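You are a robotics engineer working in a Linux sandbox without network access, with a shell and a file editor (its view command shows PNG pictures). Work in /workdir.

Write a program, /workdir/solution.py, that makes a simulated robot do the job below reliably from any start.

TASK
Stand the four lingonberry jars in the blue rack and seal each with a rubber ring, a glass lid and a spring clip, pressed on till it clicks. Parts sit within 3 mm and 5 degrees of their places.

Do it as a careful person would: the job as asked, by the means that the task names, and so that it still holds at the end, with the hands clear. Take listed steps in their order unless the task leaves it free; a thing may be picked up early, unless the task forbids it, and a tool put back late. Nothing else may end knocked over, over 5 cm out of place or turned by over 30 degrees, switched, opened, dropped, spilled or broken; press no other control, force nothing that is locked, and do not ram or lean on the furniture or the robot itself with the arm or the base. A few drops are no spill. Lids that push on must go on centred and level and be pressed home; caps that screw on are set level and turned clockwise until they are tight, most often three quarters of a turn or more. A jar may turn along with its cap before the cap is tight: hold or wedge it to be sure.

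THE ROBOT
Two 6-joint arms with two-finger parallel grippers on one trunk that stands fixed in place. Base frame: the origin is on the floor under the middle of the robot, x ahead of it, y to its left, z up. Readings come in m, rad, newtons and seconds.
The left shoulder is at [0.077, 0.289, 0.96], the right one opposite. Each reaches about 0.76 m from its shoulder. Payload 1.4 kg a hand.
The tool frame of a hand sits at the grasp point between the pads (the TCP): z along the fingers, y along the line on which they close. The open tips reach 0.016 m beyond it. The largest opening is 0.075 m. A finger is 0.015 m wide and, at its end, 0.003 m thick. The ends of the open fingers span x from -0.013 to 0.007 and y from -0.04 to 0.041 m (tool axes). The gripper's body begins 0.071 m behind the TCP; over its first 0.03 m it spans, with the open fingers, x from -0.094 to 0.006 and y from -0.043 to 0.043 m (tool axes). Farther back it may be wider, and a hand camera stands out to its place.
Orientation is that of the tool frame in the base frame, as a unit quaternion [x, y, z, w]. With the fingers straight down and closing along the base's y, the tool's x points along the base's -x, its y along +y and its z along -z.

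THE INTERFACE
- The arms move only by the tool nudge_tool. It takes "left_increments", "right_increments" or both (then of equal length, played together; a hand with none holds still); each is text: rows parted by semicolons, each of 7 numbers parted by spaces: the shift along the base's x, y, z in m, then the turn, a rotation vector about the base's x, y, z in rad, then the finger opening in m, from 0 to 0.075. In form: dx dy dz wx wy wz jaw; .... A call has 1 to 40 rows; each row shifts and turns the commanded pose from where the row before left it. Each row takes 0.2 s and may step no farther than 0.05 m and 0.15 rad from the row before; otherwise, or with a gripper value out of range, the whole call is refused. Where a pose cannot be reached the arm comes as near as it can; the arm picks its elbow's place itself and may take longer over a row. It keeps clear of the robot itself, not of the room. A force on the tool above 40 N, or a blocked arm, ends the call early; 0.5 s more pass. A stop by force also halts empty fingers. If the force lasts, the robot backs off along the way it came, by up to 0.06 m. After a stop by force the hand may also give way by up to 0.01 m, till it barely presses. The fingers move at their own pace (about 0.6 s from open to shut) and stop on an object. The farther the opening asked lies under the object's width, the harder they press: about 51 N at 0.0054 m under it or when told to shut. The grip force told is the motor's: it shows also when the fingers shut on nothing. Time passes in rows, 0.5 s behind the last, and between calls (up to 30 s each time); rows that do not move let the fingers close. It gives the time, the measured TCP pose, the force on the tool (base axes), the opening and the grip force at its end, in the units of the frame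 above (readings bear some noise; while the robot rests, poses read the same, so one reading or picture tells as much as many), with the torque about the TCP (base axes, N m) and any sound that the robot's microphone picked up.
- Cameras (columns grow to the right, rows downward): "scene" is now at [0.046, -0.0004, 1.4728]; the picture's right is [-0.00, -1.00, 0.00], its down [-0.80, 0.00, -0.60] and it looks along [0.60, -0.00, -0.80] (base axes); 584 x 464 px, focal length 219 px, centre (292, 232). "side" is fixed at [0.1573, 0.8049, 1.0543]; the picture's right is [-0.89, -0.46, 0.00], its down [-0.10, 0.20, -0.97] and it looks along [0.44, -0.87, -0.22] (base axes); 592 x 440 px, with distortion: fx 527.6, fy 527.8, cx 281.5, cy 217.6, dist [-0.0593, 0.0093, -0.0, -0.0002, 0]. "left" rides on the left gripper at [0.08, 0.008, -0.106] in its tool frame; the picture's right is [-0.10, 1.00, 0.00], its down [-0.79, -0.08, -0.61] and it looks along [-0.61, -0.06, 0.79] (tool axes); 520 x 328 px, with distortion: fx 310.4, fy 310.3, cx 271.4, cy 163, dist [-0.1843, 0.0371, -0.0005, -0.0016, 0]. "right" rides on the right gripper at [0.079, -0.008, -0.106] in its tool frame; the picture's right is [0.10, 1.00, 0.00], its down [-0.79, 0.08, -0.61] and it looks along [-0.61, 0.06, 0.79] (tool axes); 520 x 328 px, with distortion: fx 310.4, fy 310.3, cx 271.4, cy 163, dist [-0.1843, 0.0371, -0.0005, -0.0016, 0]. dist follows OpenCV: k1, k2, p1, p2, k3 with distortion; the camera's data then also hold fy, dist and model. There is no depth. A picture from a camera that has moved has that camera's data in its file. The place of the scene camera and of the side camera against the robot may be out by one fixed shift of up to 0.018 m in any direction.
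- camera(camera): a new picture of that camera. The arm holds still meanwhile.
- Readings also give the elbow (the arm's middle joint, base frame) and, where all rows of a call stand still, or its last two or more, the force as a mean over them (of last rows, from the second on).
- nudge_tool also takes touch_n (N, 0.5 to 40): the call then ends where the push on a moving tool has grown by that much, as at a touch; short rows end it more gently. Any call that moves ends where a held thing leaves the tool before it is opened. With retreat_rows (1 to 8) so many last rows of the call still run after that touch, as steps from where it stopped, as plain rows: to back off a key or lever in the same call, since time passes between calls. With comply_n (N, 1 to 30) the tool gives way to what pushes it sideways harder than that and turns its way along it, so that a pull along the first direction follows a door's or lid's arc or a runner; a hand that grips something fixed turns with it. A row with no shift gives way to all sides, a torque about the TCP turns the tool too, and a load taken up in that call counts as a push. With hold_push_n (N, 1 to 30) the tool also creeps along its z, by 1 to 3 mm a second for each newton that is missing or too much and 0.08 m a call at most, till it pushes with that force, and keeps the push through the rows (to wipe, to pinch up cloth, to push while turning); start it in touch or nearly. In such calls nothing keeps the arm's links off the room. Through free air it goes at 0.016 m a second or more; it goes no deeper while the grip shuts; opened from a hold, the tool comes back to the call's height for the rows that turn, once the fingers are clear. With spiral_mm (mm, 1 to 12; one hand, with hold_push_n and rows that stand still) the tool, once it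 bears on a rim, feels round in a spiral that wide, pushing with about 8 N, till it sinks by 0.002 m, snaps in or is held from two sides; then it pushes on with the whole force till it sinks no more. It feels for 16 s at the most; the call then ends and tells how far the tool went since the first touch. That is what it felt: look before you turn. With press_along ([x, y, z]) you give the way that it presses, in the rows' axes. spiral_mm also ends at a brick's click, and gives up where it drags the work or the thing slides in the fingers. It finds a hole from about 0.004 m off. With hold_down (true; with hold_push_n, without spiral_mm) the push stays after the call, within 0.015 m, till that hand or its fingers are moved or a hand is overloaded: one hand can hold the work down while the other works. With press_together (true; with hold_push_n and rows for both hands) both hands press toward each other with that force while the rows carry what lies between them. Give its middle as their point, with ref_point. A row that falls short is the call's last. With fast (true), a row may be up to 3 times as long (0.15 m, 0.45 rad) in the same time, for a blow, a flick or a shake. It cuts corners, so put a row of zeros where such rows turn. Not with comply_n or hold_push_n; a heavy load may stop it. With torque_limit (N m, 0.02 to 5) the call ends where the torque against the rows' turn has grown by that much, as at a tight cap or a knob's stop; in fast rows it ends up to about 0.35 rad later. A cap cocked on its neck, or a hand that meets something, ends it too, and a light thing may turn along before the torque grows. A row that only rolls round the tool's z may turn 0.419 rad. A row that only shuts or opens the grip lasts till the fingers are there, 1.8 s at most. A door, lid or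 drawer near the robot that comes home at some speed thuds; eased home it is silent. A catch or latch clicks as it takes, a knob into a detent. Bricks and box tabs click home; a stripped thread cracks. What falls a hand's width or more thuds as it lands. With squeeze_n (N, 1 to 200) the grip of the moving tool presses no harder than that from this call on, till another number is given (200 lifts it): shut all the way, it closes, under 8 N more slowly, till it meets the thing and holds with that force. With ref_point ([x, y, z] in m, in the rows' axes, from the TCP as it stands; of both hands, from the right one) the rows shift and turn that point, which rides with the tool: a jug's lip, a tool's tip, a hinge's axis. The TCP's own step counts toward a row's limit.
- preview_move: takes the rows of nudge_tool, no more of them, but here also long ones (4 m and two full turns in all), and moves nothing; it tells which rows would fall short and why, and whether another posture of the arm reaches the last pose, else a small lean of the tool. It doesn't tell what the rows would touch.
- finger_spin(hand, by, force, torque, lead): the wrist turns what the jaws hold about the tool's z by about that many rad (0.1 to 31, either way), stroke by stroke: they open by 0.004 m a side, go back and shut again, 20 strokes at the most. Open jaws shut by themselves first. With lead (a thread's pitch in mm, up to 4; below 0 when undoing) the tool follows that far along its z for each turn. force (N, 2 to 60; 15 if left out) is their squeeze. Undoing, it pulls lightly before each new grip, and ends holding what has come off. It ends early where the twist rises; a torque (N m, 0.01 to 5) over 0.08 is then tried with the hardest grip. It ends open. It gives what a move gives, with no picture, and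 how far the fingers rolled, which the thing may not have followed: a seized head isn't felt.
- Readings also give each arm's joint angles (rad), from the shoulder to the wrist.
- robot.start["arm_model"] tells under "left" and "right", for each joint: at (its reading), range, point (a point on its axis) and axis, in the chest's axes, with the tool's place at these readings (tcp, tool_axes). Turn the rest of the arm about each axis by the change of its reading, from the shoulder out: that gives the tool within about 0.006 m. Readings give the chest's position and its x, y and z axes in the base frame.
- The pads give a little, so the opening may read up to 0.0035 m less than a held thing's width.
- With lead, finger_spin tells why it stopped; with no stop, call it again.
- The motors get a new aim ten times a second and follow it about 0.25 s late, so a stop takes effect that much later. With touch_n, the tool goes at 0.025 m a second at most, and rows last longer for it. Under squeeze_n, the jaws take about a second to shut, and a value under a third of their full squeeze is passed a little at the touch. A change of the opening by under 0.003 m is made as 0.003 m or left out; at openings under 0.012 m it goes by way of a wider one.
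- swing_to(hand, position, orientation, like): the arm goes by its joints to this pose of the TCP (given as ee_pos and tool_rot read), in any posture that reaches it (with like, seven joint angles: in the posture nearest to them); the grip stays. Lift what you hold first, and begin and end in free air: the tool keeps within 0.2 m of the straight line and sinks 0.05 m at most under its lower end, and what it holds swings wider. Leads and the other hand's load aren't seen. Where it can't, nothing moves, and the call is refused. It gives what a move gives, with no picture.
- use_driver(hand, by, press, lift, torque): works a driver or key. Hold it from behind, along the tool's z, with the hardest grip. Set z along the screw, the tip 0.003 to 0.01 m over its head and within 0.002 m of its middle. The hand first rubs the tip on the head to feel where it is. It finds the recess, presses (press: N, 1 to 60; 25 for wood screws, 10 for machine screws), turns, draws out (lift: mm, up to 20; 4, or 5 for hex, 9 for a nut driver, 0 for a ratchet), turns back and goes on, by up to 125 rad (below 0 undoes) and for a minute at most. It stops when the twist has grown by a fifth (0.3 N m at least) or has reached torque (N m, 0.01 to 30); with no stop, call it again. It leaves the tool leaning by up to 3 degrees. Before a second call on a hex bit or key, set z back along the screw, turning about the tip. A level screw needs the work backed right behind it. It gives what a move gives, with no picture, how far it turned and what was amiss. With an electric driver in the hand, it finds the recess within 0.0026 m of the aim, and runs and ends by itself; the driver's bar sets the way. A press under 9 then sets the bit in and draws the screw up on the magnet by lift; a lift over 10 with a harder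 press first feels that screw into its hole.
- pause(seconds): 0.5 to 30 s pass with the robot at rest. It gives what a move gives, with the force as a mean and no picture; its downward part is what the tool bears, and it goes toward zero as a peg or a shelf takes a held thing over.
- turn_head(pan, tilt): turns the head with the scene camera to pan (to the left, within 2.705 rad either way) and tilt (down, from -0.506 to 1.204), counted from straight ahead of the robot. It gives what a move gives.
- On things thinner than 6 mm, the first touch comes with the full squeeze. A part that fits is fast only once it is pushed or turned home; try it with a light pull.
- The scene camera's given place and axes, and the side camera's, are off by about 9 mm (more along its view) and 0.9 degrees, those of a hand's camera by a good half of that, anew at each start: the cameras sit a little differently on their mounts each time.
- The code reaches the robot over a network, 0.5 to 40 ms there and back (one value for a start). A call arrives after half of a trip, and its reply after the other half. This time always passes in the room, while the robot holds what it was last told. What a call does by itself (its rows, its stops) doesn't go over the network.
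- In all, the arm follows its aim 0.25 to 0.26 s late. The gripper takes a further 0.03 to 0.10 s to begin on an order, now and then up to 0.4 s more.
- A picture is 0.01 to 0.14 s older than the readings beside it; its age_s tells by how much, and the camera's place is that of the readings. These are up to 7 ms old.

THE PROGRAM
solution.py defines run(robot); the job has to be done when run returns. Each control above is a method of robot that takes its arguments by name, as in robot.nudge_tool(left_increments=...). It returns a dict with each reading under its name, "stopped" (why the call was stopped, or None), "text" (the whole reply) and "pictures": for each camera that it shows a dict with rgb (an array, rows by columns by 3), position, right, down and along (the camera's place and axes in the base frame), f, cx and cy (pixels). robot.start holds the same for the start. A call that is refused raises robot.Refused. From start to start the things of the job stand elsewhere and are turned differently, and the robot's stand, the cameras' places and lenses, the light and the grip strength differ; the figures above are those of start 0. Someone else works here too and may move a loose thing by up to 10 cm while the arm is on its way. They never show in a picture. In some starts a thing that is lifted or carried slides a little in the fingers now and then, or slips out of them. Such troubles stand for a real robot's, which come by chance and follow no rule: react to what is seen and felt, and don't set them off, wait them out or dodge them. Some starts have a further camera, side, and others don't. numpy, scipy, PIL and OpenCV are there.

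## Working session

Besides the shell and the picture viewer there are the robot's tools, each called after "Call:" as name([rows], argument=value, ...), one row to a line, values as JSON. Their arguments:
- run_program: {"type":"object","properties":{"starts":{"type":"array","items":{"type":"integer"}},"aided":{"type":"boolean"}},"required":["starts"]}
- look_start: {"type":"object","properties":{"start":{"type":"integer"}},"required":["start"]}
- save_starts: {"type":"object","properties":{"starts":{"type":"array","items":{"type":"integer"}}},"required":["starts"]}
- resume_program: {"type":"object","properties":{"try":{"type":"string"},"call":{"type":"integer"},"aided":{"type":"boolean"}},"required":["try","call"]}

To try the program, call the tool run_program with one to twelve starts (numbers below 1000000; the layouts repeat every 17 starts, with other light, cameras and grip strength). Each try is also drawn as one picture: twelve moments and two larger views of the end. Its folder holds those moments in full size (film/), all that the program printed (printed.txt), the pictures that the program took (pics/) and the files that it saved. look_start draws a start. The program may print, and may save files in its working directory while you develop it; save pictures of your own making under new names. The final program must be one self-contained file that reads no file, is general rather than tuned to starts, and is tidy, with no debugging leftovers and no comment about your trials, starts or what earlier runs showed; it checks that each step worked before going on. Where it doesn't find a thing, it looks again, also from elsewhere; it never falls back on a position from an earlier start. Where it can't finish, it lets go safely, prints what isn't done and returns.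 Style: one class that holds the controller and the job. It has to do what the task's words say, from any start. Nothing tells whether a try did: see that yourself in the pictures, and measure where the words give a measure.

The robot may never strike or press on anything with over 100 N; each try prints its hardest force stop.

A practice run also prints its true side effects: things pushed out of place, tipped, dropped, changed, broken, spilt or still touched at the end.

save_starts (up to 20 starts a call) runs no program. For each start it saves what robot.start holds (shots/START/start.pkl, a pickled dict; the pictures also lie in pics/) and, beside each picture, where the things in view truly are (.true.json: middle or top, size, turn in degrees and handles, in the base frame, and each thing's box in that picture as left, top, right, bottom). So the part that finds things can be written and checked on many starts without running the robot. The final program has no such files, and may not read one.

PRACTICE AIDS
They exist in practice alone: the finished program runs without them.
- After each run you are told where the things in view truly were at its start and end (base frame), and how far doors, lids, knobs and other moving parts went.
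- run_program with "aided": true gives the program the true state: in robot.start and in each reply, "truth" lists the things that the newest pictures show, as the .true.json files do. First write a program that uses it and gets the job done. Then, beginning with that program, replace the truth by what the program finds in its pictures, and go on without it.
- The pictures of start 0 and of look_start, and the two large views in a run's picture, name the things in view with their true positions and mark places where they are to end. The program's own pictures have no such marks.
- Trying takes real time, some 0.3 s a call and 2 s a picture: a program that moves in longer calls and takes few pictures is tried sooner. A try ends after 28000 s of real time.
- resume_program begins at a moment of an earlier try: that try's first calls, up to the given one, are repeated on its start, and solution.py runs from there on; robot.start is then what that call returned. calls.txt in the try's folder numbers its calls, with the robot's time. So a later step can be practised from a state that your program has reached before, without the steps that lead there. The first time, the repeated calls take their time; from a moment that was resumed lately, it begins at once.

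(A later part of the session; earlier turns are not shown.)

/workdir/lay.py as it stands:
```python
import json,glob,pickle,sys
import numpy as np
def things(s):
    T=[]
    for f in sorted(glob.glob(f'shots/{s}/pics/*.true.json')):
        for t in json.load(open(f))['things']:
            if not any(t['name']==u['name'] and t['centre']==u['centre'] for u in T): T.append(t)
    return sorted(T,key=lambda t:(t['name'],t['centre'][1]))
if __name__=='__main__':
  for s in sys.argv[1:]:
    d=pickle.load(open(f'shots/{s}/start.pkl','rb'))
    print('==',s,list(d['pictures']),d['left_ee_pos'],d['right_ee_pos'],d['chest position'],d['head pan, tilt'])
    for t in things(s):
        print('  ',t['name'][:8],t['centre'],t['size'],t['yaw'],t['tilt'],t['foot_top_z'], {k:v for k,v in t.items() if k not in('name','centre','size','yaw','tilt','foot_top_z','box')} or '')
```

```bash
cd /workdir; python3 lay.py 9 10 11 12 13 14 15 16
```

```text
== 9 ['scene', 'right', 'left', 'side'] [0.2855, 0.4284, 0.9567] [0.3423, -0.1987, 0.9572] [0.0001, 0.0001, 0.9599] [-0.169, 0.949]
   glass li [0.479, -0.509, 0.756] [0.056, 0.056, 0.013] -87.0 0 [0.75, 0.763] 
   glass li [0.611, -0.396, 0.754] [0.056, 0.056, 0.013] -159.0 17 [0.738, 0.77] 
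   glass li [0.616, 0.168, 0.754] [0.056, 0.056, 0.013] -19.0 16 [0.738, 0.77] 
   glass li [0.478, 0.272, 0.756] [0.056, 0.056, 0.013] -91.0 0 [0.75, 0.763] 
   lingonbe [0.394, -0.514, 0.786] [0.058, 0.058, 0.073] -87.0 0 [0.75, 0.823] 
   lingonbe [0.635, -0.512, 0.781] [0.058, 0.058, 0.073] 87.0 14 [0.738, 0.825] 
   lingonbe [0.605, 0.291, 0.786] [0.058, 0.058, 0.073] 56.0 0 [0.75, 0.823] 
   lingonbe [0.351, 0.315, 0.786] [0.058, 0.058, 0.073] 25.0 0 [0.75, 0.823] 
   preservi [0.476, -0.114, 0.759] [0.22, 0.22, 0.039] -95.0 0 [0.74, 0.779] 
   rubber r [0.382, -0.314, 0.767] [0.058, 0.058, 0.003] -87.0 0 [0.766, 0.769] 
   rubber r [0.551, -0.304, 0.767] [0.058, 0.058, 0.003] -87.0 0 [0.766, 0.769] 
   rubber r [0.56, 0.07, 0.767] [0.058, 0.058, 0.003] -91.0 0 [0.766, 0.769] 
   rubber r [0.39, 0.073, 0.767] [0.058, 0.058, 0.003] -91.0 0 [0.766, 0.769] 
   spring c [0.524, -0.404, 0.772] [0.064, 0.056, 0.045] -87.0 0 [0.75, 0.795] 
   spring c [0.482, 0.072, 0.772] [0.064, 0.056, 0.045] -91.0 0 [0.75, 0.795] 
   spring c [0.44, 0.165, 0.772] [0.064, 0.056, 0.045] -102.0 0 [0.75, 0.795] 
== 10 ['scene', 'right', 'left', 'side'] [0.3433, 0.5023, 0.9569] [0.2505, -0.4792, 1.023] [-0.0001, -0.0002, 0.96] [-0.152, 1.098]
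   glass li [0.525, -0.515, 0.756] [0.056, 0.056, 0.013] -146.0 0 [0.75, 0.763] 
   glass li [0.667, -0.332, 0.746] [0.056, 0.056, 0.013] -102.0 0 [0.74, 0.753] 
   glass li [0.583, 0.22, 0.756] [0.056, 0.056, 0.013] -175.0 0 [0.75, 0.763] 
   glass li [0.484, 0.31, 0.756] [0.056, 0.056, 0.013] 165.0 0 [0.75, 0.763] 
   lingonbe [0.391, -0.613, 0.768] [0.058, 0.058, 0.073] 9.0 88 [0.727, 0.808] 
   lingonbe [0.632, -0.501, 0.776] [0.058, 0.058, 0.073] 30.0 0 [0.74, 0.813] 
   lingonbe [0.6, 0.308, 0.786] [0.058, 0.058, 0.073] 125.0 0 [0.75, 0.823] 
   lingonbe [0.392, 0.331, 0.786] [0.058, 0.058, 0.073] -118.0 0 [0.75, 0.823] 
   preservi [0.501, -0.092, 0.759] [0.22, 0.22, 0.039] -90.0 0 [0.74, 0.779] 
   rubber r [0.56, -0.3, 0.767] [0.058, 0.058, 0.003] -90.0 0 [0.766, 0.769] 
   rubber r [0.39, -0.3, 0.767] [0.058, 0.058, 0.003] -90.0 0 [0.766, 0.769] 
   rubber r [0.561, 0.094, 0.767] [0.058, 0.058, 0.003] -92.0 0 [0.766, 0.769] 
   rubber r [0.391, 0.099, 0.767] [0.058, 0.058, 0.003] -92.0 0 [0.766, 0.769] 
   spring c [0.541, -0.395, 0.772] [0.064, 0.056, 0.045] 105.0 0 [0.75, 0.795] 
   spring c [0.483, 0.096, 0.772] [0.064, 0.056, 0.045] -92.0 0 [0.75, 0.795] 
   spring c [0.462, 0.203, 0.772] [0.064, 0.056, 0.045] -26.0 0 [0.75, 0.795] 
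== 11 ['scene', 'right', 'left', 'side'] [0.2603, 0.0795, 1.0157] [0.2918, -0.1613, 1.0137] [0.0, 0.0002, 0.96] [-0.047, 1.121]
   glass li [0.477, -0.365, 0.756] [0.056, 0.056, 0.013] 1.0 0 [0.75, 0.763] 
   glass li [0.381, -0.361, 0.756] [0.056, 0.056, 0.013] 88.0 0 [0.75, 0.763] 
   glass li [0.462, 0.251, 0.756] [0.056, 0.056, 0.013] 0.0 0 [0.75, 0.763] 
   glass li [0.391, 0.347, 0.756] [0.056, 0.056, 0.013] 5.0 0 [0.75, 0.763] 
   lingonbe [0.485, -0.449, 0.786] [0.058, 0.058, 0.073] 75.0 0 [0.75, 0.823] 
   lingonbe [0.257, -0.434, 0.786] [0.058, 0.058, 0.073] 99.0 0 [0.75, 0.823] 
   lingonbe [0.573, 0.343, 0.768] [0.058, 0.058, 0.073] 89.0 87 [0.735, 0.802] 
   lingonbe [0.246, 0.373, 0.786] [0.058, 0.058, 0.073] -53.0 0 [0.75, 0.823] 
   preservi [0.406, -0.072, 0.759] [0.22, 0.22, 0.039] -88.0 0 [0.74, 0.779] 
   rubber r [0.46, -0.25, 0.767] [0.058, 0.058, 0.003] -90.0 0 [0.766, 0.769] 
   rubber r [0.29, -0.25, 0.767] [0.058, 0.058, 0.003] -90.0 0 [0.766, 0.769] 
   rubber r [0.46, 0.13, 0.767] [0.058, 0.058, 0.003] -90.0 0 [0.766, 0.769] 
   rubber r [0.29, 0.13, 0.767] [0.058, 0.058, 0.003] -90.0 0 [0.766, 0.769] 
   spring c [0.381, -0.247, 0.772] [0.064, 0.056, 0.045] -65.0 0 [0.75, 0.795] 
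   spring c [0.382, 0.13, 0.772] [0.064, 0.056, 0.045] -90.0 0 [0.75, 0.795] 
   spring c [0.276, 0.243, 0.772] [0.064, 0.056, 0.045] 106.0 0 [0.75, 0.795] 
== 12 ['scene', 'right', 'left', 'side'] [0.3035, 0.1375, 0.9877] [0.2667, -0.4595, 0.9817] [-0.0, 0.0002, 0.9601] [-0.019, 1.014]
   glass li [0.398, -0.341, 0.756] [0.056, 0.056, 0.013] 8.0 0 [0.75, 0.763] 
   glass li [0.506, -0.339, 0.754] [0.056, 0.056, 0.013] 29.0 16 [0.737, 0.77] 
   glass li [0.572, 0.319, 0.746] [0.056, 0.056, 0.013] -94.0 0 [0.74, 0.753] 
   glass li [0.375, 0.33, 0.756] [0.056, 0.056, 0.013] -90.0 0 [0.75, 0.763] 
   lingonbe [0.262, -0.429, 0.786] [0.058, 0.058, 0.073] -97.0 0 [0.75, 0.823] 
   lingonbe [0.542, -0.425, 0.776] [0.058, 0.058, 0.073] 11.0 0 [0.74, 0.813] 
   lingonbe [0.46, 0.33, 0.786] [0.058, 0.058, 0.073] -90.0 0 [0.75, 0.823] 
   lingonbe [0.277, 0.368, 0.786] [0.058, 0.058, 0.073] -161.0 0 [0.75, 0.823] 
   preservi [0.407, -0.065, 0.759] [0.22, 0.22, 0.039] -94.0 0 [0.74, 0.779] 
   rubber r [0.451, -0.254, 0.767] [0.058, 0.058, 0.003] -90.0 0 [0.766, 0.769] 
   rubber r [0.281, -0.253, 0.767] [0.058, 0.058, 0.003] -90.0 0 [0.766, 0.769] 
   rubber r [0.46, 0.13, 0.767] [0.058, 0.058, 0.003] -90.0 0 [0.766, 0.769] 
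   rubber r [0.29, 0.13, 0.767] [0.058, 0.058, 0.003] -90.0 0 [0.766, 0.769] 
   spring c [0.372, -0.251, 0.772] [0.064, 0.056, 0.045] -65.0 0 [0.75, 0.795] 
   spring c [0.397, 0.218, 0.772] [0.064, 0.056, 0.045] -120.0 0 [0.75, 0.795] 
   spring c [0.233, 0.225, 0.77] [0.064, 0.056, 0.045] -165.0 12 [0.739, 0.8] 
== 13 ['scene', 'right', 'left', 'side'] [0.3529, 0.1887, 0.9571] [0.2595, -0.463, 0.956] [0.0, 0.0, 0.9601] [-0.08, 1.173]
   glass li [0.43, -0.367, 0.756] [0.056, 0.056, 0.013] 12.0 0 [0.75, 0.763] 
   glass li [0.547, -0.34, 0.755] [0.056, 0.056, 0.013] 77.0 18 [0.738, 0.771] 
   glass li [0.626, 0.264, 0.746] [0.056, 0.056, 0.013] -54.0 0 [0.74, 0.753] 
   glass li [0.425, 0.33, 0.756] [0.056, 0.056, 0.013] -90.0 0 [0.75, 0.763] 
   lingonbe [0.601, -0.464, 0.776] [0.058, 0.058, 0.073] 119.0 0 [0.74, 0.813] 
   lingonbe [0.289, -0.445, 0.786] [0.058, 0.058, 0.073] 11.0 0 [0.75, 0.823] 
   lingonbe [0.303, 0.23, 0.786] [0.058, 0.058, 0.073] -20.0 0 [0.75, 0.823] 
   lingonbe [0.51, 0.33, 0.786] [0.058, 0.058, 0.073] -90.0 0 [0.75, 0.823] 
   preservi [0.445, -0.052, 0.759] [0.22, 0.22, 0.039] -87.0 0 [0.74, 0.779] 
   rubber r [0.32, -0.267, 0.767] [0.058, 0.058, 0.003] -87.0 0 [0.766, 0.769] 
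   rubber r [0.49, -0.256, 0.767] [0.058, 0.058, 0.003] -87.0 0 [0.766, 0.769] 
   rubber r [0.51, 0.13, 0.767] [0.058, 0.058, 0.003] -90.0 0 [0.766, 0.769] 
   rubber r [0.34, 0.13, 0.767] [0.058, 0.058, 0.003] -90.0 0 [0.766, 0.769] 
   spring c [0.411, -0.258, 0.772] [0.064, 0.056, 0.045] -62.0 0 [0.75, 0.795] 
   spring c [0.402, 0.223, 0.772] [0.064, 0.056, 0.045] 26.0 0 [0.75, 0.795] 
   spring c [0.321, 0.373, 0.765] [0.064, 0.056, 0.045] -13.0 11 [0.736, 0.795] 
== 14 ['scene', 'right', 'left', 'side'] [0.2982, 0.1493, 1.0266] [0.3143, -0.1146, 0.958] [0.0001, 0.0001, 0.9599] [0.021, 1.028]
   glass li [0.486, -0.467, 0.756] [0.056, 0.056, 0.013] -88.0 0 [0.75, 0.763] 
   glass li [0.489, -0.373, 0.756] [0.056, 0.056, 0.013] 95.0 0 [0.75, 0.763] 
   glass li [0.616, 0.251, 0.754] [0.056, 0.056, 0.013] -20.0 17 [0.737, 0.771] 
   glass li [0.473, 0.335, 0.756] [0.056, 0.056, 0.013] -87.0 0 [0.75, 0.763] 
   lingonbe [0.576, -0.407, 0.786] [0.058, 0.058, 0.073] -91.0 0 [0.75, 0.823] 
   lingonbe [0.369, -0.394, 0.786] [0.058, 0.058, 0.073] -158.0 0 [0.75, 0.823] 
   lingonbe [0.558, 0.339, 0.786] [0.058, 0.058, 0.073] -87.0 0 [0.75, 0.823] 
   lingonbe [0.378, 0.445, 0.768] [0.058, 0.058, 0.073] 0.0 88 [0.727, 0.808] 
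   preservi [0.479, -0.063, 0.759] [0.22, 0.22, 0.039] 179.0 0 [0.74, 0.779] 
   rubber r [0.396, -0.269, 0.767] [0.058, 0.058, 0.003] -88.0 0 [0.766, 0.769] 
   rubber r [0.566, -0.264, 0.767] [0.058, 0.058, 0.003] -88.0 0 [0.766, 0.769] 
   rubber r [0.399, 0.13, 0.767] [0.058, 0.058, 0.003] -87.0 0 [0.766, 0.769] 
   rubber r [0.569, 0.139, 0.767] [0.058, 0.058, 0.003] -87.0 0 [0.766, 0.769] 
   spring c [0.487, -0.264, 0.772] [0.064, 0.056, 0.045] -63.0 0 [0.75, 0.795] 
   spring c [0.47, 0.237, 0.772] [0.064, 0.056, 0.045] -162.0 0 [0.75, 0.795] 
   spring c [0.359, 0.256, 0.77] [0.064, 0.056, 0.045] -142.0 12 [0.739, 0.801] 
== 15 ['scene', 'right', 'left', 'side'] [0.343, 0.2004, 0.9571] [0.2892, -0.4251, 0.9549] [-0.0, -0.0, 0.9599] [0.084, 0.986]
   glass li [0.671, -0.334, 0.746] [0.056, 0.056, 0.013] 119.0 0 [0.74, 0.753] 
   glass li [0.496, -0.272, 0.756] [0.056, 0.056, 0.013] -2.0 0 [0.75, 0.763] 
   glass li [0.651, 0.381, 0.746] [0.056, 0.056, 0.013] -41.0 0 [0.74, 0.753] 
   glass li [0.471, 0.446, 0.756] [0.056, 0.056, 0.013] -95.0 0 [0.75, 0.763] 
   lingonbe [0.381, -0.379, 0.786] [0.058, 0.058, 0.073] 114.0 0 [0.75, 0.823] 
   lingonbe [0.56, -0.35, 0.786] [0.058, 0.058, 0.073] -90.0 0 [0.75, 0.823] 
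   lingonbe [0.558, 0.455, 0.786] [0.058, 0.058, 0.073] 3.0 0 [0.75, 0.823] 
   lingonbe [0.366, 0.483, 0.786] [0.058, 0.058, 0.073] -34.0 0 [0.75, 0.823] 
   preservi [0.504, 0.046, 0.759] [0.22, 0.22, 0.039] -91.0 0 [0.74, 0.779] 
   rubber r [0.56, -0.15, 0.767] [0.058, 0.058, 0.003] -90.0 0 [0.766, 0.769] 
   rubber r [0.39, -0.15, 0.767] [0.058, 0.058, 0.003] -90.0 0 [0.766, 0.769] 
   rubber r [0.538, 0.239, 0.767] [0.058, 0.058, 0.003] -95.0 0 [0.766, 0.769] 
   rubber r [0.369, 0.255, 0.767] [0.058, 0.058, 0.003] -95.0 0 [0.766, 0.769] 
   spring c [0.481, -0.147, 0.772] [0.064, 0.056, 0.045] -65.0 0 [0.75, 0.795] 
   spring c [0.46, 0.246, 0.772] [0.064, 0.056, 0.045] -95.0 0 [0.75, 0.795] 
   spring c [0.36, 0.367, 0.772] [0.064, 0.056, 0.045] 144.0 0 [0.75, 0.795] 
== 16 ['scene', 'right', 'left', 'side'] [0.2664, 0.4574, 1.0004] [0.3209, -0.5307, 0.9575] [0.0, -0.0002, 0.9601] [-0.133, 0.993]
   glass li [0.62, -0.433, 0.746] [0.056, 0.056, 0.013] -84.0 0 [0.74, 0.753] 
   glass li [0.558, -0.341, 0.756] [0.056, 0.056, 0.013] 165.0 20 [0.738, 0.773] 
   glass li [0.586, 0.226, 0.746] [0.056, 0.056, 0.013] 31.0 0 [0.74, 0.753] 
   glass li [0.299, 0.357, 0.755] [0.056, 0.056, 0.013] -39.0 18 [0.738, 0.771] 
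   lingonbe [0.371, -0.561, 0.768] [0.058, 0.058, 0.073] 170.0 87 [0.731, 0.805] 
   lingonbe [0.51, -0.45, 0.786] [0.058, 0.058, 0.073] -90.0 0 [0.75, 0.823] 
   lingonbe [0.477, 0.224, 0.786] [0.058, 0.058, 0.073] -122.0 0 [0.75, 0.823] 
   lingonbe [0.504, 0.357, 0.786] [0.058, 0.058, 0.073] 86.0 0 [0.75, 0.823] 
   preservi [0.428, -0.056, 0.759] [0.22, 0.22, 0.039] -94.0 0 [0.74, 0.779] 
   rubber r [0.51, -0.25, 0.767] [0.058, 0.058, 0.003] -90.0 0 [0.766, 0.769] 
   rubber r [0.34, -0.25, 0.767] [0.058, 0.058, 0.003] -90.0 0 [0.766, 0.769] 
   rubber r [0.51, 0.13, 0.767] [0.058, 0.058, 0.003] -90.0 0 [0.766, 0.769] 
   rubber r [0.34, 0.13, 0.767] [0.058, 0.058, 0.003] -90.0 0 [0.766, 0.769] 
   spring c [0.431, -0.247, 0.772] [0.064, 0.056, 0.045] -65.0 0 [0.75, 0.795] 
   spring c [0.434, 0.114, 0.772] [0.064, 0.056, 0.045] -99.0 0 [0.75, 0.795] 
   spring c [0.341, 0.223, 0.772] [0.064, 0.056, 0.045] -88.0 0 [0.75, 0.795] 
```

```bash
cd /workdir; mkdir -p v; cat > up.py <<'E'
import sys,cv2
# up.py in out scale [x0 y0 x1 y1]
im=cv2.imread(sys.argv[1]); s=float(sys.argv[3])
if len(sys.argv)>4:
    x0,y0,x1,y1=map(int,sys.argv[4:8]); im=im[y0:y1,x0:x1]
cv2.imwrite(sys.argv[2],cv2.resize(im,None,fx=s,fy=s,interpolation=cv2.INTER_CUBIC))
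E
python3 up.py shots/0/pics/000_side.png v/a.png 3 40 90 500 420; python3 up.py shots/0/pics/000_scene.png v/b.png 4 120 120 470 320; python3 up.py shots/0/pics/000_left.png v/c.png 2.5;  python3 up.py shots/0/pics/000_right.png v/d.png 2.5
```

```text
(no output)
```

View /workdir/v/a.png

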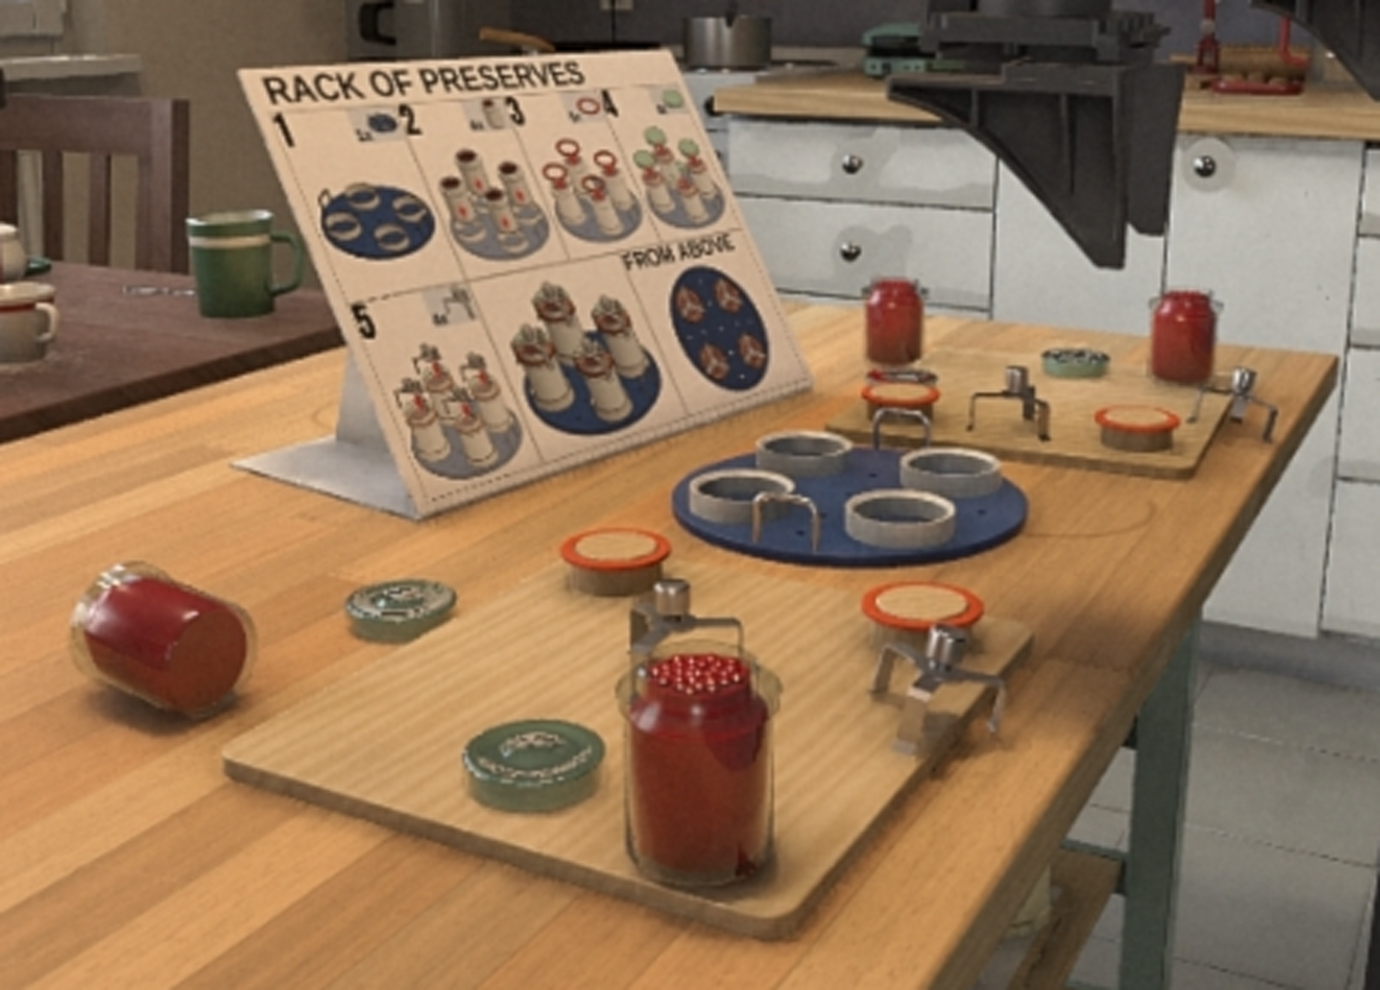

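View /workdir/v/b.png

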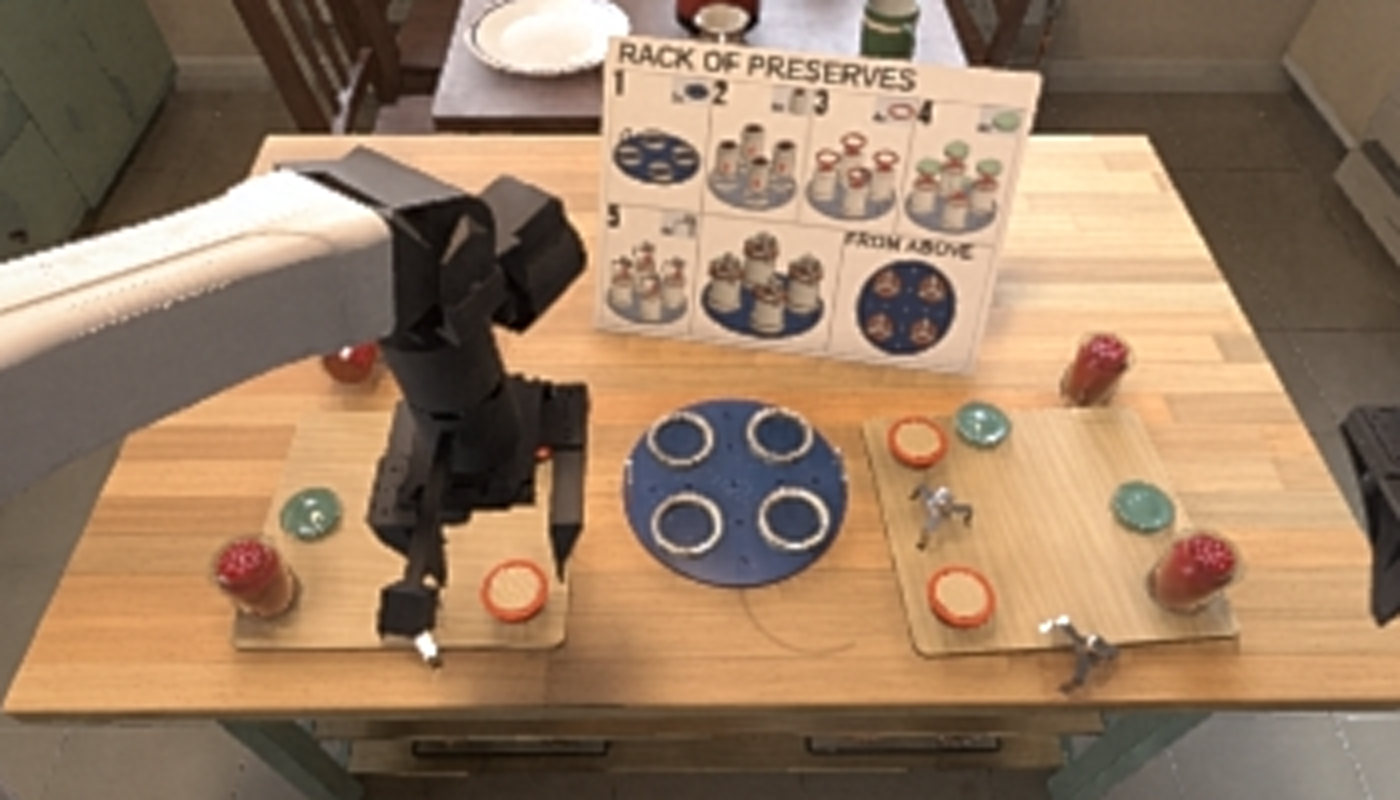

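View /workdir/v/c.png

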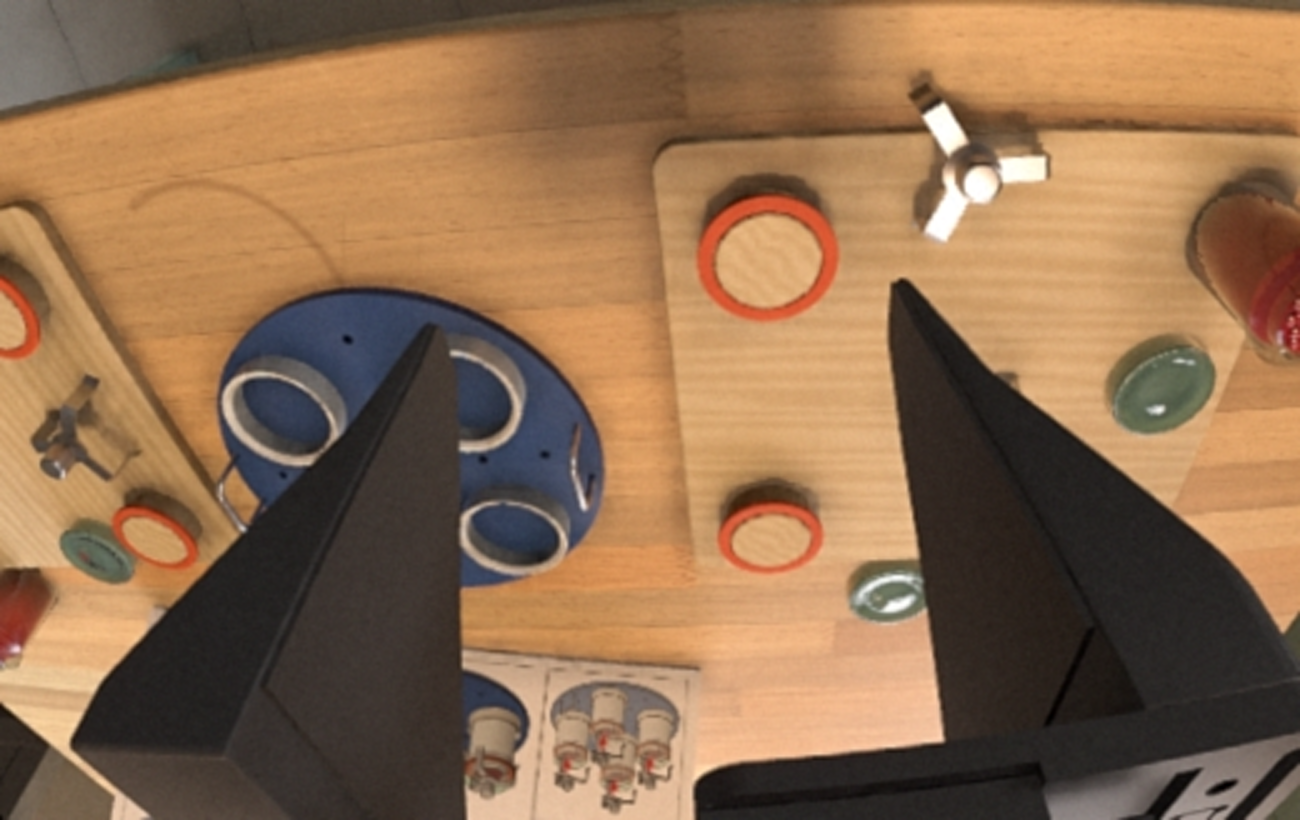

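Call:
look_start(start=1)

```text
time_s: 0.0
left_ee_pos: [0.3565, 0.1759, 0.9583]
left_tool_rot: [0.0, 1.0, 0.003, 0.008]
left_contact_force: [0.2, -0.3, -0.6]
left_torque: [0.05, -0.03, 0.03]
left_gripper_width: 0.075
left_grasp_force: 0.1
left_joint angles: [0.354, 0.337, 0.0, 1.513, 1.279, 1.581, 0.354]
left_elbow: [0.1611, 0.2629, 1.209]
right_ee_pos: [0.3482, -0.1867, 0.9582]
right_tool_rot: [0.0, 1.0, 0.008, 0.005]
right_contact_force: [-0.1, -0.1, 0.0]
right_torque: [0.01, -0.03, 0.01]
right_gripper_width: 0.075
right_grasp_force: 0.1
right_joint angles: [0.323, 0.29, 0.0, 1.576, 1.26, 1.559, 0.323]
right_elbow: [0.1499, -0.2702, 1.2131]
chest position: [0.0, 0.0001, 0.9601]
chest axes: [[1.0, -0.0004, 0.0], [0.0004, 1.0, 0.0], [0.0, 0.0, 1.0]]
head pan, tilt: [0.096, 1.117]
pictures: runs/002_start1/pics/000_scene.png, runs/002_start1/pics/000_right.png, runs/002_start1/pics/000_left.png, runs/002_start1/pics/000_side.png
```

```bash
cd /workdir; python3 - <<'E'
import cv2,numpy as np
ims=[cv2.imread(f'shots/{s}/pics/000_scene.png') for s in range(1,17)]
ims=[cv2.resize(i[110:340,100:500],None,fx=1.25,fy=1.25,interpolation=cv2.INTER_CUBIC) for i in ims]
cv2.imwrite('v/a.png',np.vstack([np.hstack(ims[i*4:i*4+4]) for i in range(4)]))
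E
```

```text
(no output)
```

View /workdir/v/a.png

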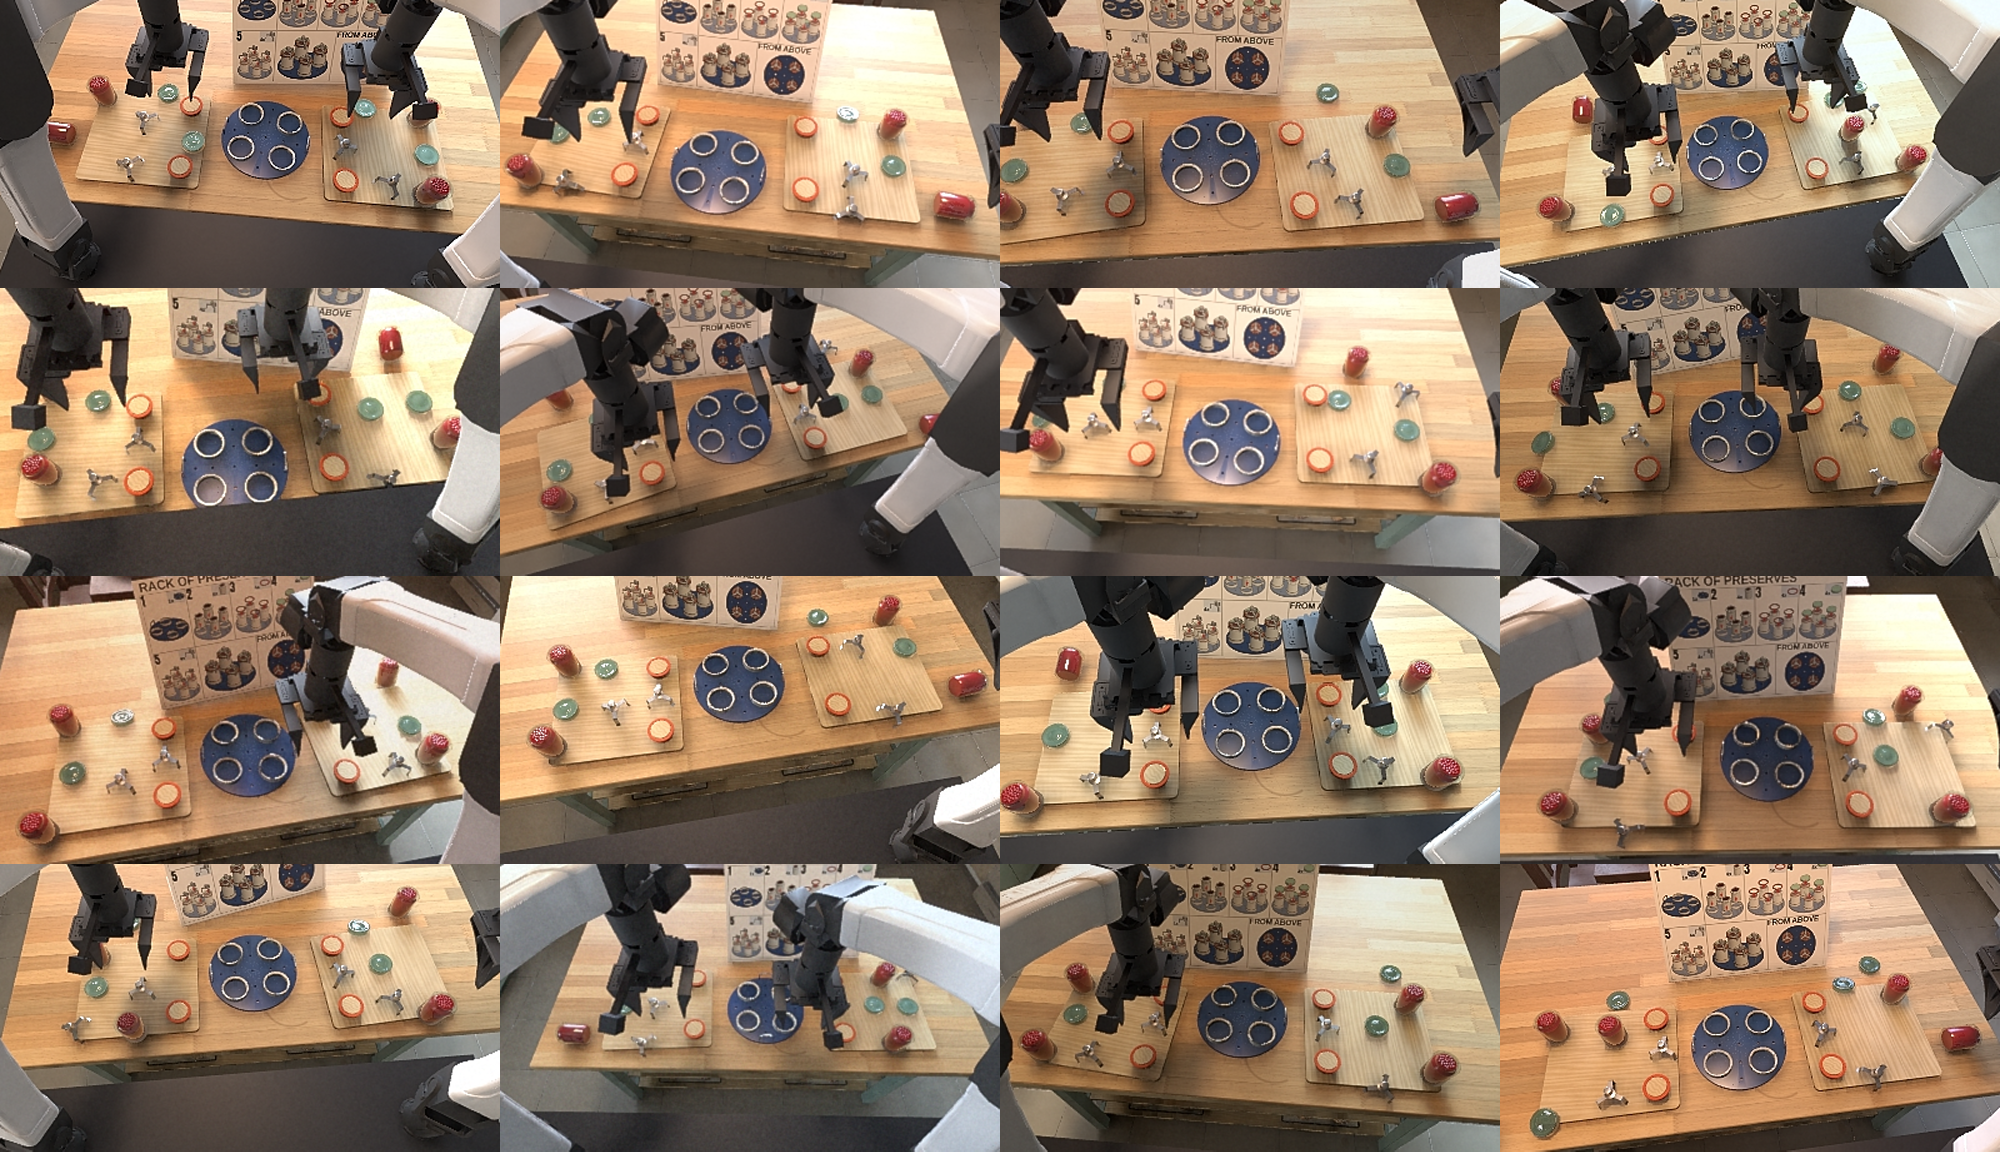

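```bash
cd /workdir; cat > solution.py <<'E'
import numpy as np, pickle, os, time, sys
from scipy.spatial.transform import Rotation as Rot
def run(robot):
    print(os.getcwd(), sys.version, os.listdir('.'), os.path.exists('/workdir/lay.py'))
    print([a for a in dir(robot) if not a.startswith('_')])
    log=[]
    def show(tag,r):
        log.append((tag,r))
        print(tag, r['time_s'], r['left_ee_pos'], np.round(Rot.from_quat(r['left_tool_rot']).as_euler('xyz',degrees=True),2), r['left_contact_force'], r['left_gripper_width'], r['stopped'], list(r.get('pictures',{})), round(time.time()-t0,1))
    t0=time.time()
    show('start',robot.start)
    r=robot.nudge_tool(left_increments='0 0 0 0 0 0 0.075'); show('zero',r); print(r['text']); print(list(r))
    for i in range(3):
        r=robot.nudge_tool(left_increments='0 0 0 0 0 0 0.075'); show('zero',r)
    for d in ['0.03 0 0','0.03 0 0','0 -0.03 0','0 -0.03 0','0 0 -0.03','0 0 0.03','0.002 0 0','0.002 0 0','0.002 0 0','-0.002 0 0','-0.002 0 0','-0.002 0 0','0 0.002 0','0 0.002 0','0 -0.002 0','0 -0.002 0','0 0 0.002','0 0 0.002','0 0 0.002','0 0 -0.002','0 0 -0.002','0 0 -0.002']:
        r=robot.nudge_tool(left_increments=d+' 0 0 0 0.075'); show(d,r)
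    r=robot.pause(seconds=1); show('pause',r)
    r=robot.camera(camera='left'); show('cam',r); print(r['text']); print(list(r))
    r=robot.preview_move(left_increments='0.5 0 0 0 0 0 0.075'); print(r)
    r=robot.preview_move(left_increments='0.05 0 0 0 0 0 0.075'); print(r)
    pickle.dump(log,open('log.pkl','wb'))
E
```

```text
(no output)
```

Call:
run_program(starts=[0], aided=true)

```text
start 0: the program crashed; ended at 21 s after 28 calls; force stops 0; side effects: none; picture: runs/003_start0/film.png
truly, at the start (base frame, m): preserving rack middle [0.513, -0.068, 0.759], turned -87.0 degrees; lingonberry jar middle [0.678, 0.33, 0.768], turned 80.0 degrees; rubber ring middle [0.56, 0.13, 0.767], turned -90.0 degrees; glass lid middle [0.64, 0.208, 0.746], turned -118.0 degrees; lingonberry jar middle [0.636, -0.449, 0.776], turned 135.0 degrees; rubber ring middle [0.551, -0.249, 0.767], turned -87.0 degrees; glass lid middle [0.578, -0.322, 0.756], turned 74.0 degrees; lingonberry jar middle [0.392, 0.347, 0.786], turned -90.0 degrees; rubber ring middle [0.39, 0.13, 0.767], turned -90.0 degrees; glass lid middle [0.475, 0.33, 0.756], turned -90.0 degrees; lingonberry jar middle [0.393, -0.459, 0.786], turned -87.0 degrees; rubber ring middle [0.381, -0.259, 0.767], turned -87.0 degrees; glass lid middle [0.478, -0.454, 0.756], turned -87.0 degrees; spring clip middle [0.468, 0.217, 0.772], turned 122.0 degrees; spring clip middle [0.472, -0.251, 0.772], turned -62.0 degrees; spring clip middle [0.359, 0.205, 0.77], turned -115.0 degrees
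truly, at the end (base frame, m): preserving rack middle [0.513, -0.068, 0.759], turned -87.0 degrees; lingonberry jar middle [0.678, 0.33, 0.768], turned 80.0 degrees; rubber ring middle [0.56, 0.13, 0.767], turned -90.0 degrees; glass lid middle [0.64, 0.208, 0.746], turned -118.0 degrees; lingonberry jar middle [0.636, -0.449, 0.776], turned 135.0 degrees; rubber ring middle [0.551, -0.249, 0.767], turned -87.0 degrees; glass lid middle [0.578, -0.322, 0.756], turned 74.0 degrees; lingonberry jar middle [0.392, 0.347, 0.786], turned -90.0 degrees; rubber ring middle [0.39, 0.13, 0.767], turned -90.0 degrees; glass lid middle [0.475, 0.33, 0.756], turned -90.0 degrees; lingonberry jar middle [0.393, -0.459, 0.786], turned -87.0 degrees; rubber ring middle [0.381, -0.259, 0.767], turned -87.0 degrees; glass lid middle [0.478, -0.454, 0.756], turned -87.0 degrees; spring clip middle [0.468, 0.217, 0.772], turned 122.0 degrees; spring clip middle [0.472, -0.251, 0.772], turned -62.0 degrees; spring clip middle [0.359, 0.205, 0.77], turned -115.0 degrees
 [-6.4, 5.6, -4.3] 0.0751 None [] 6.3
0.002 0 0 8.2 [0.3719, 0.0513, 0.9591] [-179.54   -0.46  179.31] [-5.9, 5.2, -4.0] 0.0751 None [] 6.9
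0.002 0 0 8.9 [0.374, 0.0509, 0.9584] [-179.54   -0.57  179.42] [-6.6, 4.5, -3.7] 0.0751 None [] 7.4
0.002 0 0 9.6 [0.3755, 0.0498, 0.9584] [-179.54   -0.57  179.42] [-7.8, 6.2, -3.6] 0.0751 None [] 8.0
-0.002 0 0 10.3 [0.3757, 0.0498, 0.9585] [-179.54   -0.46  179.43] [-1.8, 0.3, -0.4] 0.0751 None [] 8.5
-0.002 0 0 11.1 [0.3749, 0.0499, 0.958] [-179.54   -0.57  179.42] [2.6, -2.2, 1.1] 0.0751 None [] 9.2
-0.002 0 0 11.8 [0.3723, 0.0508, 0.9557] [-179.99   -1.15  179.31] [4.8, -3.1, 1.3] 0.0751 None [] 9.8
0 0.002 0 12.5 [0.3711, 0.0524, 0.9538] [179.66  -1.49 179.43] [7.1, -4.5, 3.1] 0.0751 None [] 10.4
0 0.002 0 13.2 [0.3701, 0.0546, 0.9523] [179.55  -1.95 179.43] [10.9, -7.3, 3.9] 0.0751 None [] 11.0
0 -0.002 0 14.0 [0.3692, 0.0536, 0.9521] [179.44  -2.07 179.44] [0.8, -0.7, -0.6] 0.0751 None [] 11.6
0 -0.002 0 14.7 [0.3695, 0.0529, 0.9527] [179.44  -1.95 179.32] [-4.0, 2.5, -2.8] 0.0751 None [] 12.1
0 0 0.002 15.4 [0.37, 0.052, 0.954] [179.67  -1.61 179.32] [-0.7, 2.9, -2.7] 0.0751 None [] 12.7
0 0 0.002 16.1 [0.3707, 0.0515, 0.9557] [179.78  -1.38 179.32] [-2.7, 2.2, -3.3] 0.0751 None [] 13.4
0 0 0.002 16.9 [0.3708, 0.0513, 0.9588] [179.89  -1.26 179.31] [-3.7, 1.9, -2.9] 0.0751 None [] 14.0
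0 0 -0.002 17.6 [0.3708, 0.0508, 0.9587] [179.89  -1.26 179.31] [-2.2, 1.1, -1.6] 0.0751 None [] 14.6
0 0 -0.002 18.3 [0.371, 0.0509, 0.9587] [179.89  -1.15 179.31] [0.7, -0.1, 0.2] 0.0751 None [] 15.1
0 0 -0.002 19.0 [0.3706, 0.0513, 0.9564] [179.89  -1.26 179.31] [4.8, -3.0, 1.8] 0.0751 None [] 15.7
pause 20.5 [0.3705, 0.0514, 0.9562] [179.89  -1.26 179.31] [4.7, -2.8, 2.1] 0.0751 None [] 16.8
Traceback (most recent call last):
  File "solution.py", line 18, in run
    r=robot.camera(camera='left'); show('cam',r); print(r['text']); print(list(r))
                                   ~~~~^^^^^^^^^
  File "solution.py", line 9, in show
    print(tag, r['time_s'], r['left_ee_pos'], np.round(Rot.from_quat(r['left_tool_rot']).as_euler('xyz',degrees=True),2), r['left_contact_force'], r['left_gripper_width'], r['stopped'], list(r.get('pictures',{})), round(time.time()-t0,1))
               ~^^^^^^^^^^
KeyError: 'time_s'
```

```bash
cd /workdir; ls runs/003_start0 runs/003_start0/*/; head -c 4500 runs/003_start0/printed.txt; head -5 runs/003_start0/calls.txt
```

```text
runs/003_start0:
calls.txt
film
film.png
pics
printed.txt
solution.py

runs/003_start0/film/:
00_0s.png
01_0s.png
02_5s.png
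03_5s.png
04_10s.png
05_10s.png
06_15s.png
07_15s.png
08_21s.png
09_21s.png
10_21s.png
11_21s.png

runs/003_start0/pics/:
000_left.json
000_left.png
000_right.json
000_right.png
000_scene.json
000_scene.png
000_side.json
000_side.png
032_left.json
032_left.png
/workdir/runs/003_start0 3.13.15 (main, Aug  5 2026, 12:25:43) [GCC 15.3.0] ['.link', 'solution.py', 'printed.txt', 'pics'] True
['Refused', 'start']
start 0.0 [0.3107, 0.11, 0.9565] [-179.99   -1.15  179.43] [-0.2, 0.5, 0.1] 0.0751 None ['scene', 'right', 'left', 'side'] 0.0
zero 0.8 [0.3106, 0.1101, 0.9565] [-179.99   -1.15  179.43] [-0.4, 0.6, 0.1] 0.0751 None [] 0.9
time_s: 0.8
left_ee_pos: [0.3106, 0.1101, 0.9565]
left_tool_rot: [0.005, 1.0, 0.0, -0.01]
left_contact_force: [-0.4, 0.6, 0.1]
left_mean force: [-0.07, 0.17, 0.31]
left_torque: [-0.04, -0.01, 0.01]
left_gripper_width: 0.0751
left_grasp_force: 0.0
left_joint angles: [0.569, 0.318, 0.0, 1.55, 1.288, 1.56, 0.56]
left_elbow: [0.146, 0.2449, 1.211]
right_ee_pos: [0.2561, -0.4695, 0.9935]
right_tool_rot: [0.001, 1.0, 0.002, -0.001]
right_contact_force: [0.6, -0.1, 0.6]
right_mean force: [0.16, 0.44, -0.07]
right_torque: [0.0, 0.05, 0.03]
right_gripper_width: 0.0751
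right_grasp_force: 0.1
right_joint angles: [-0.616, 0.087, 0.0, 1.681, 1.377, 1.569, -0.614]
right_elbow: [0.0949, -0.3248, 1.223]
left joints allow a turn about the tool's z of: [2.793, -1.396]
chest position: [-0.0002, 0.0, 0.9598]
chest axes: [[1.0, 0.0, 0.0], [0.0, 1.0, 0.0], [0.0, 0.0, 1.0]]
head pan, tilt: [-0.005, 0.934]
['stopped', 'text', 'time_s', 'left_ee_pos', 'left_tool_rot', 'left_contact_force', 'left_mean force', 'left_torque', 'left_gripper_width', 'left_grasp_force', 'left_joint angles', 'left_elbow', 'right_ee_pos', 'right_tool_rot', 'right_contact_force', 'right_mean force', 'right_torque', 'right_gripper_width', 'right_grasp_force', 'right_joint angles', 'right_elbow', "left joints allow a turn about the tool's z of", 'chest position', 'chest axes', 'head pan, tilt', 'truth', 'pictures']
zero 1.5 [0.3106, 0.1101, 0.9565] [-179.99   -1.15  179.43] [0.0, 0.4, 0.2] 0.0751 None [] 1.4
zero 2.2 [0.3106, 0.1101, 0.9565] [-179.99   -1.15  179.43] [0.3, 0.0, 0.4] 0.0751 None [] 2.0
zero 2.9 [0.3106, 0.1101, 0.9565] [-179.99   -1.15  179.43] [-0.1, 0.4, -0.3] 0.0751 None [] 2.6
0.03 0 0 3.6 [0.3391, 0.1099, 0.9555] [-179.65   -0.69  179.77] [-7.1, 3.5, -3.5] 0.0751 None [] 3.2
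0.03 0 0 4.4 [0.3687, 0.1103, 0.9576] [-179.66   -0.57  179.77] [-7.7, 4.8, -3.3] 0.0751 None [] 3.8
0 -0.03 0 5.1 [0.3708, 0.082, 0.9584] [-179.77   -0.57  179.31] [-8.7, 5.5, -4.7] 0.0751 None [] 4.4
0 -0.03 0 6.0 [0.3712, 0.052, 0.9572] [-179.65   -0.57  179.2 ] [-9.5, 7.1, -4.4] 0.0751 None [] 5.2
0 0 -0.03 6.7 [0.3713, 0.0515, 0.9304] [-179.65   -0.69  179.31] [4.0, -2.4, 2.6] 0.0751 None [] 5.8
0 0 0.03 7.5 [0.3698, 0.0524, 0.9565] [-179.77   -0.92  179.31] [-6.4, 5.6, -4.3] 0.0751 None [] 6.3
0.002 0 0 8.2 [0.3719, 0.0513, 0.9591] [-179.54   -0.46  179.31] [-5.9, 5.2, -4.0] 0.0751 None [] 6.9
0.002 0 0 8.9 [0.374, 0.0509, 0.9584] [-179.54   -0.57  179.42] [-6.6, 4.5, -3.7] 0.0751 None [] 7.4
0.002 0 0 9.6 [0.3755, 0.0498, 0.9584] [-179.54   -0.57  179.42] [-7.8, 6.2, -3.6] 0.0751 None [] 8.0
-0.002 0 0 10.3 [0.3757, 0.0498, 0.9585] [-179.54   -0.46  179.43] [-1.8, 0.3, -0.4] 0.0751 None [] 8.5
-0.002 0 0 11.1 [0.3749, 0.0499, 0.958] [-179.54   -0.57  179.42] [2.6, -2.2, 1.1] 0.0751 None [] 9.2
-0.002 0 0 11.8 [0.3723, 0.0508, 0.9557] [-179.99   -1.15  179.31] [4.8, -3.1, 1.3] 0.0751 None [] 9.8
0 0.002 0 12.5 [0.3711, 0.0524, 0.9538] [179.66  -1.49 179.43] [7.1, -4.5, 3.1] 0.0751 None [] 10.4
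0 0.002 0 13.2 [0.3701, 0.0546, 0.9523] [179.55  -1.95 179.43] [10.9, -7.3, 3.9] 0.0751 None [] 11.0
0 -0.002 0 14.0 [0.3692, 0.0536, 0.9521] [179.44  -2.07 179.44] [0.8, -0.7, -0.6] 0.0751 None [] 11.6
0 -0.002 0 14.7 [0.3695, 0.0529, 0.9527] [179.44  -1.95 179.32] [-4.0, 2.5, -2.8] 0.0751 None [] 12.1
0 0 0.002 15.4 [0.37, 0.052, 0.954] [179.67  -1.61 179.32] [-0.7, 2.9, -2.7] 0.0751 None [] 12.7
0 0 0.002 16.1 [0.3707, 0.0515, 0.9557] [179.78  -1.38 179.32] [-2.7, 2.2, -3.3] 0.0751 None [] 13.4
0 0 0.002 16.9 [0.3708, 0.0513, 0.9588] [179.89  -1.26 179.31] [-3.7, 1.9, -2.9] 0.0751 None [] 14.0
0 0 -0.002 17.6 [0.3708, 0.0508, 0.9587] [179.89  -1.26 179.31] [-2.2, 1.1, -1.6] 0.0751 None [] 14.6
0 0 -0.002 18.3 [0.371, 0.0509, 0.9587] [179.89  -1.15 179.31] [0.7, -0.1, 0.2] 0.0751 None [] 15.1
0 0 -0.002 19.0 [0.3706, 0.0513, 0.9564] [179.89  -1.26 179.31] [4.8, -3.0, 1.8] 0.0751 None [] 15.7
pause 20.5 [0.3705, 0.0514, 0.9562] [179.89  -1.26 179.31] [4.7, -2.8, 2.1] 0.0751 None [] 16.8
Traceback (most recent call last):
2 1.5 s nudge_tool
3 2.2 s nudge_tool
4 2.9 s nudge_tool
5 3.6 s nudge_tool
```

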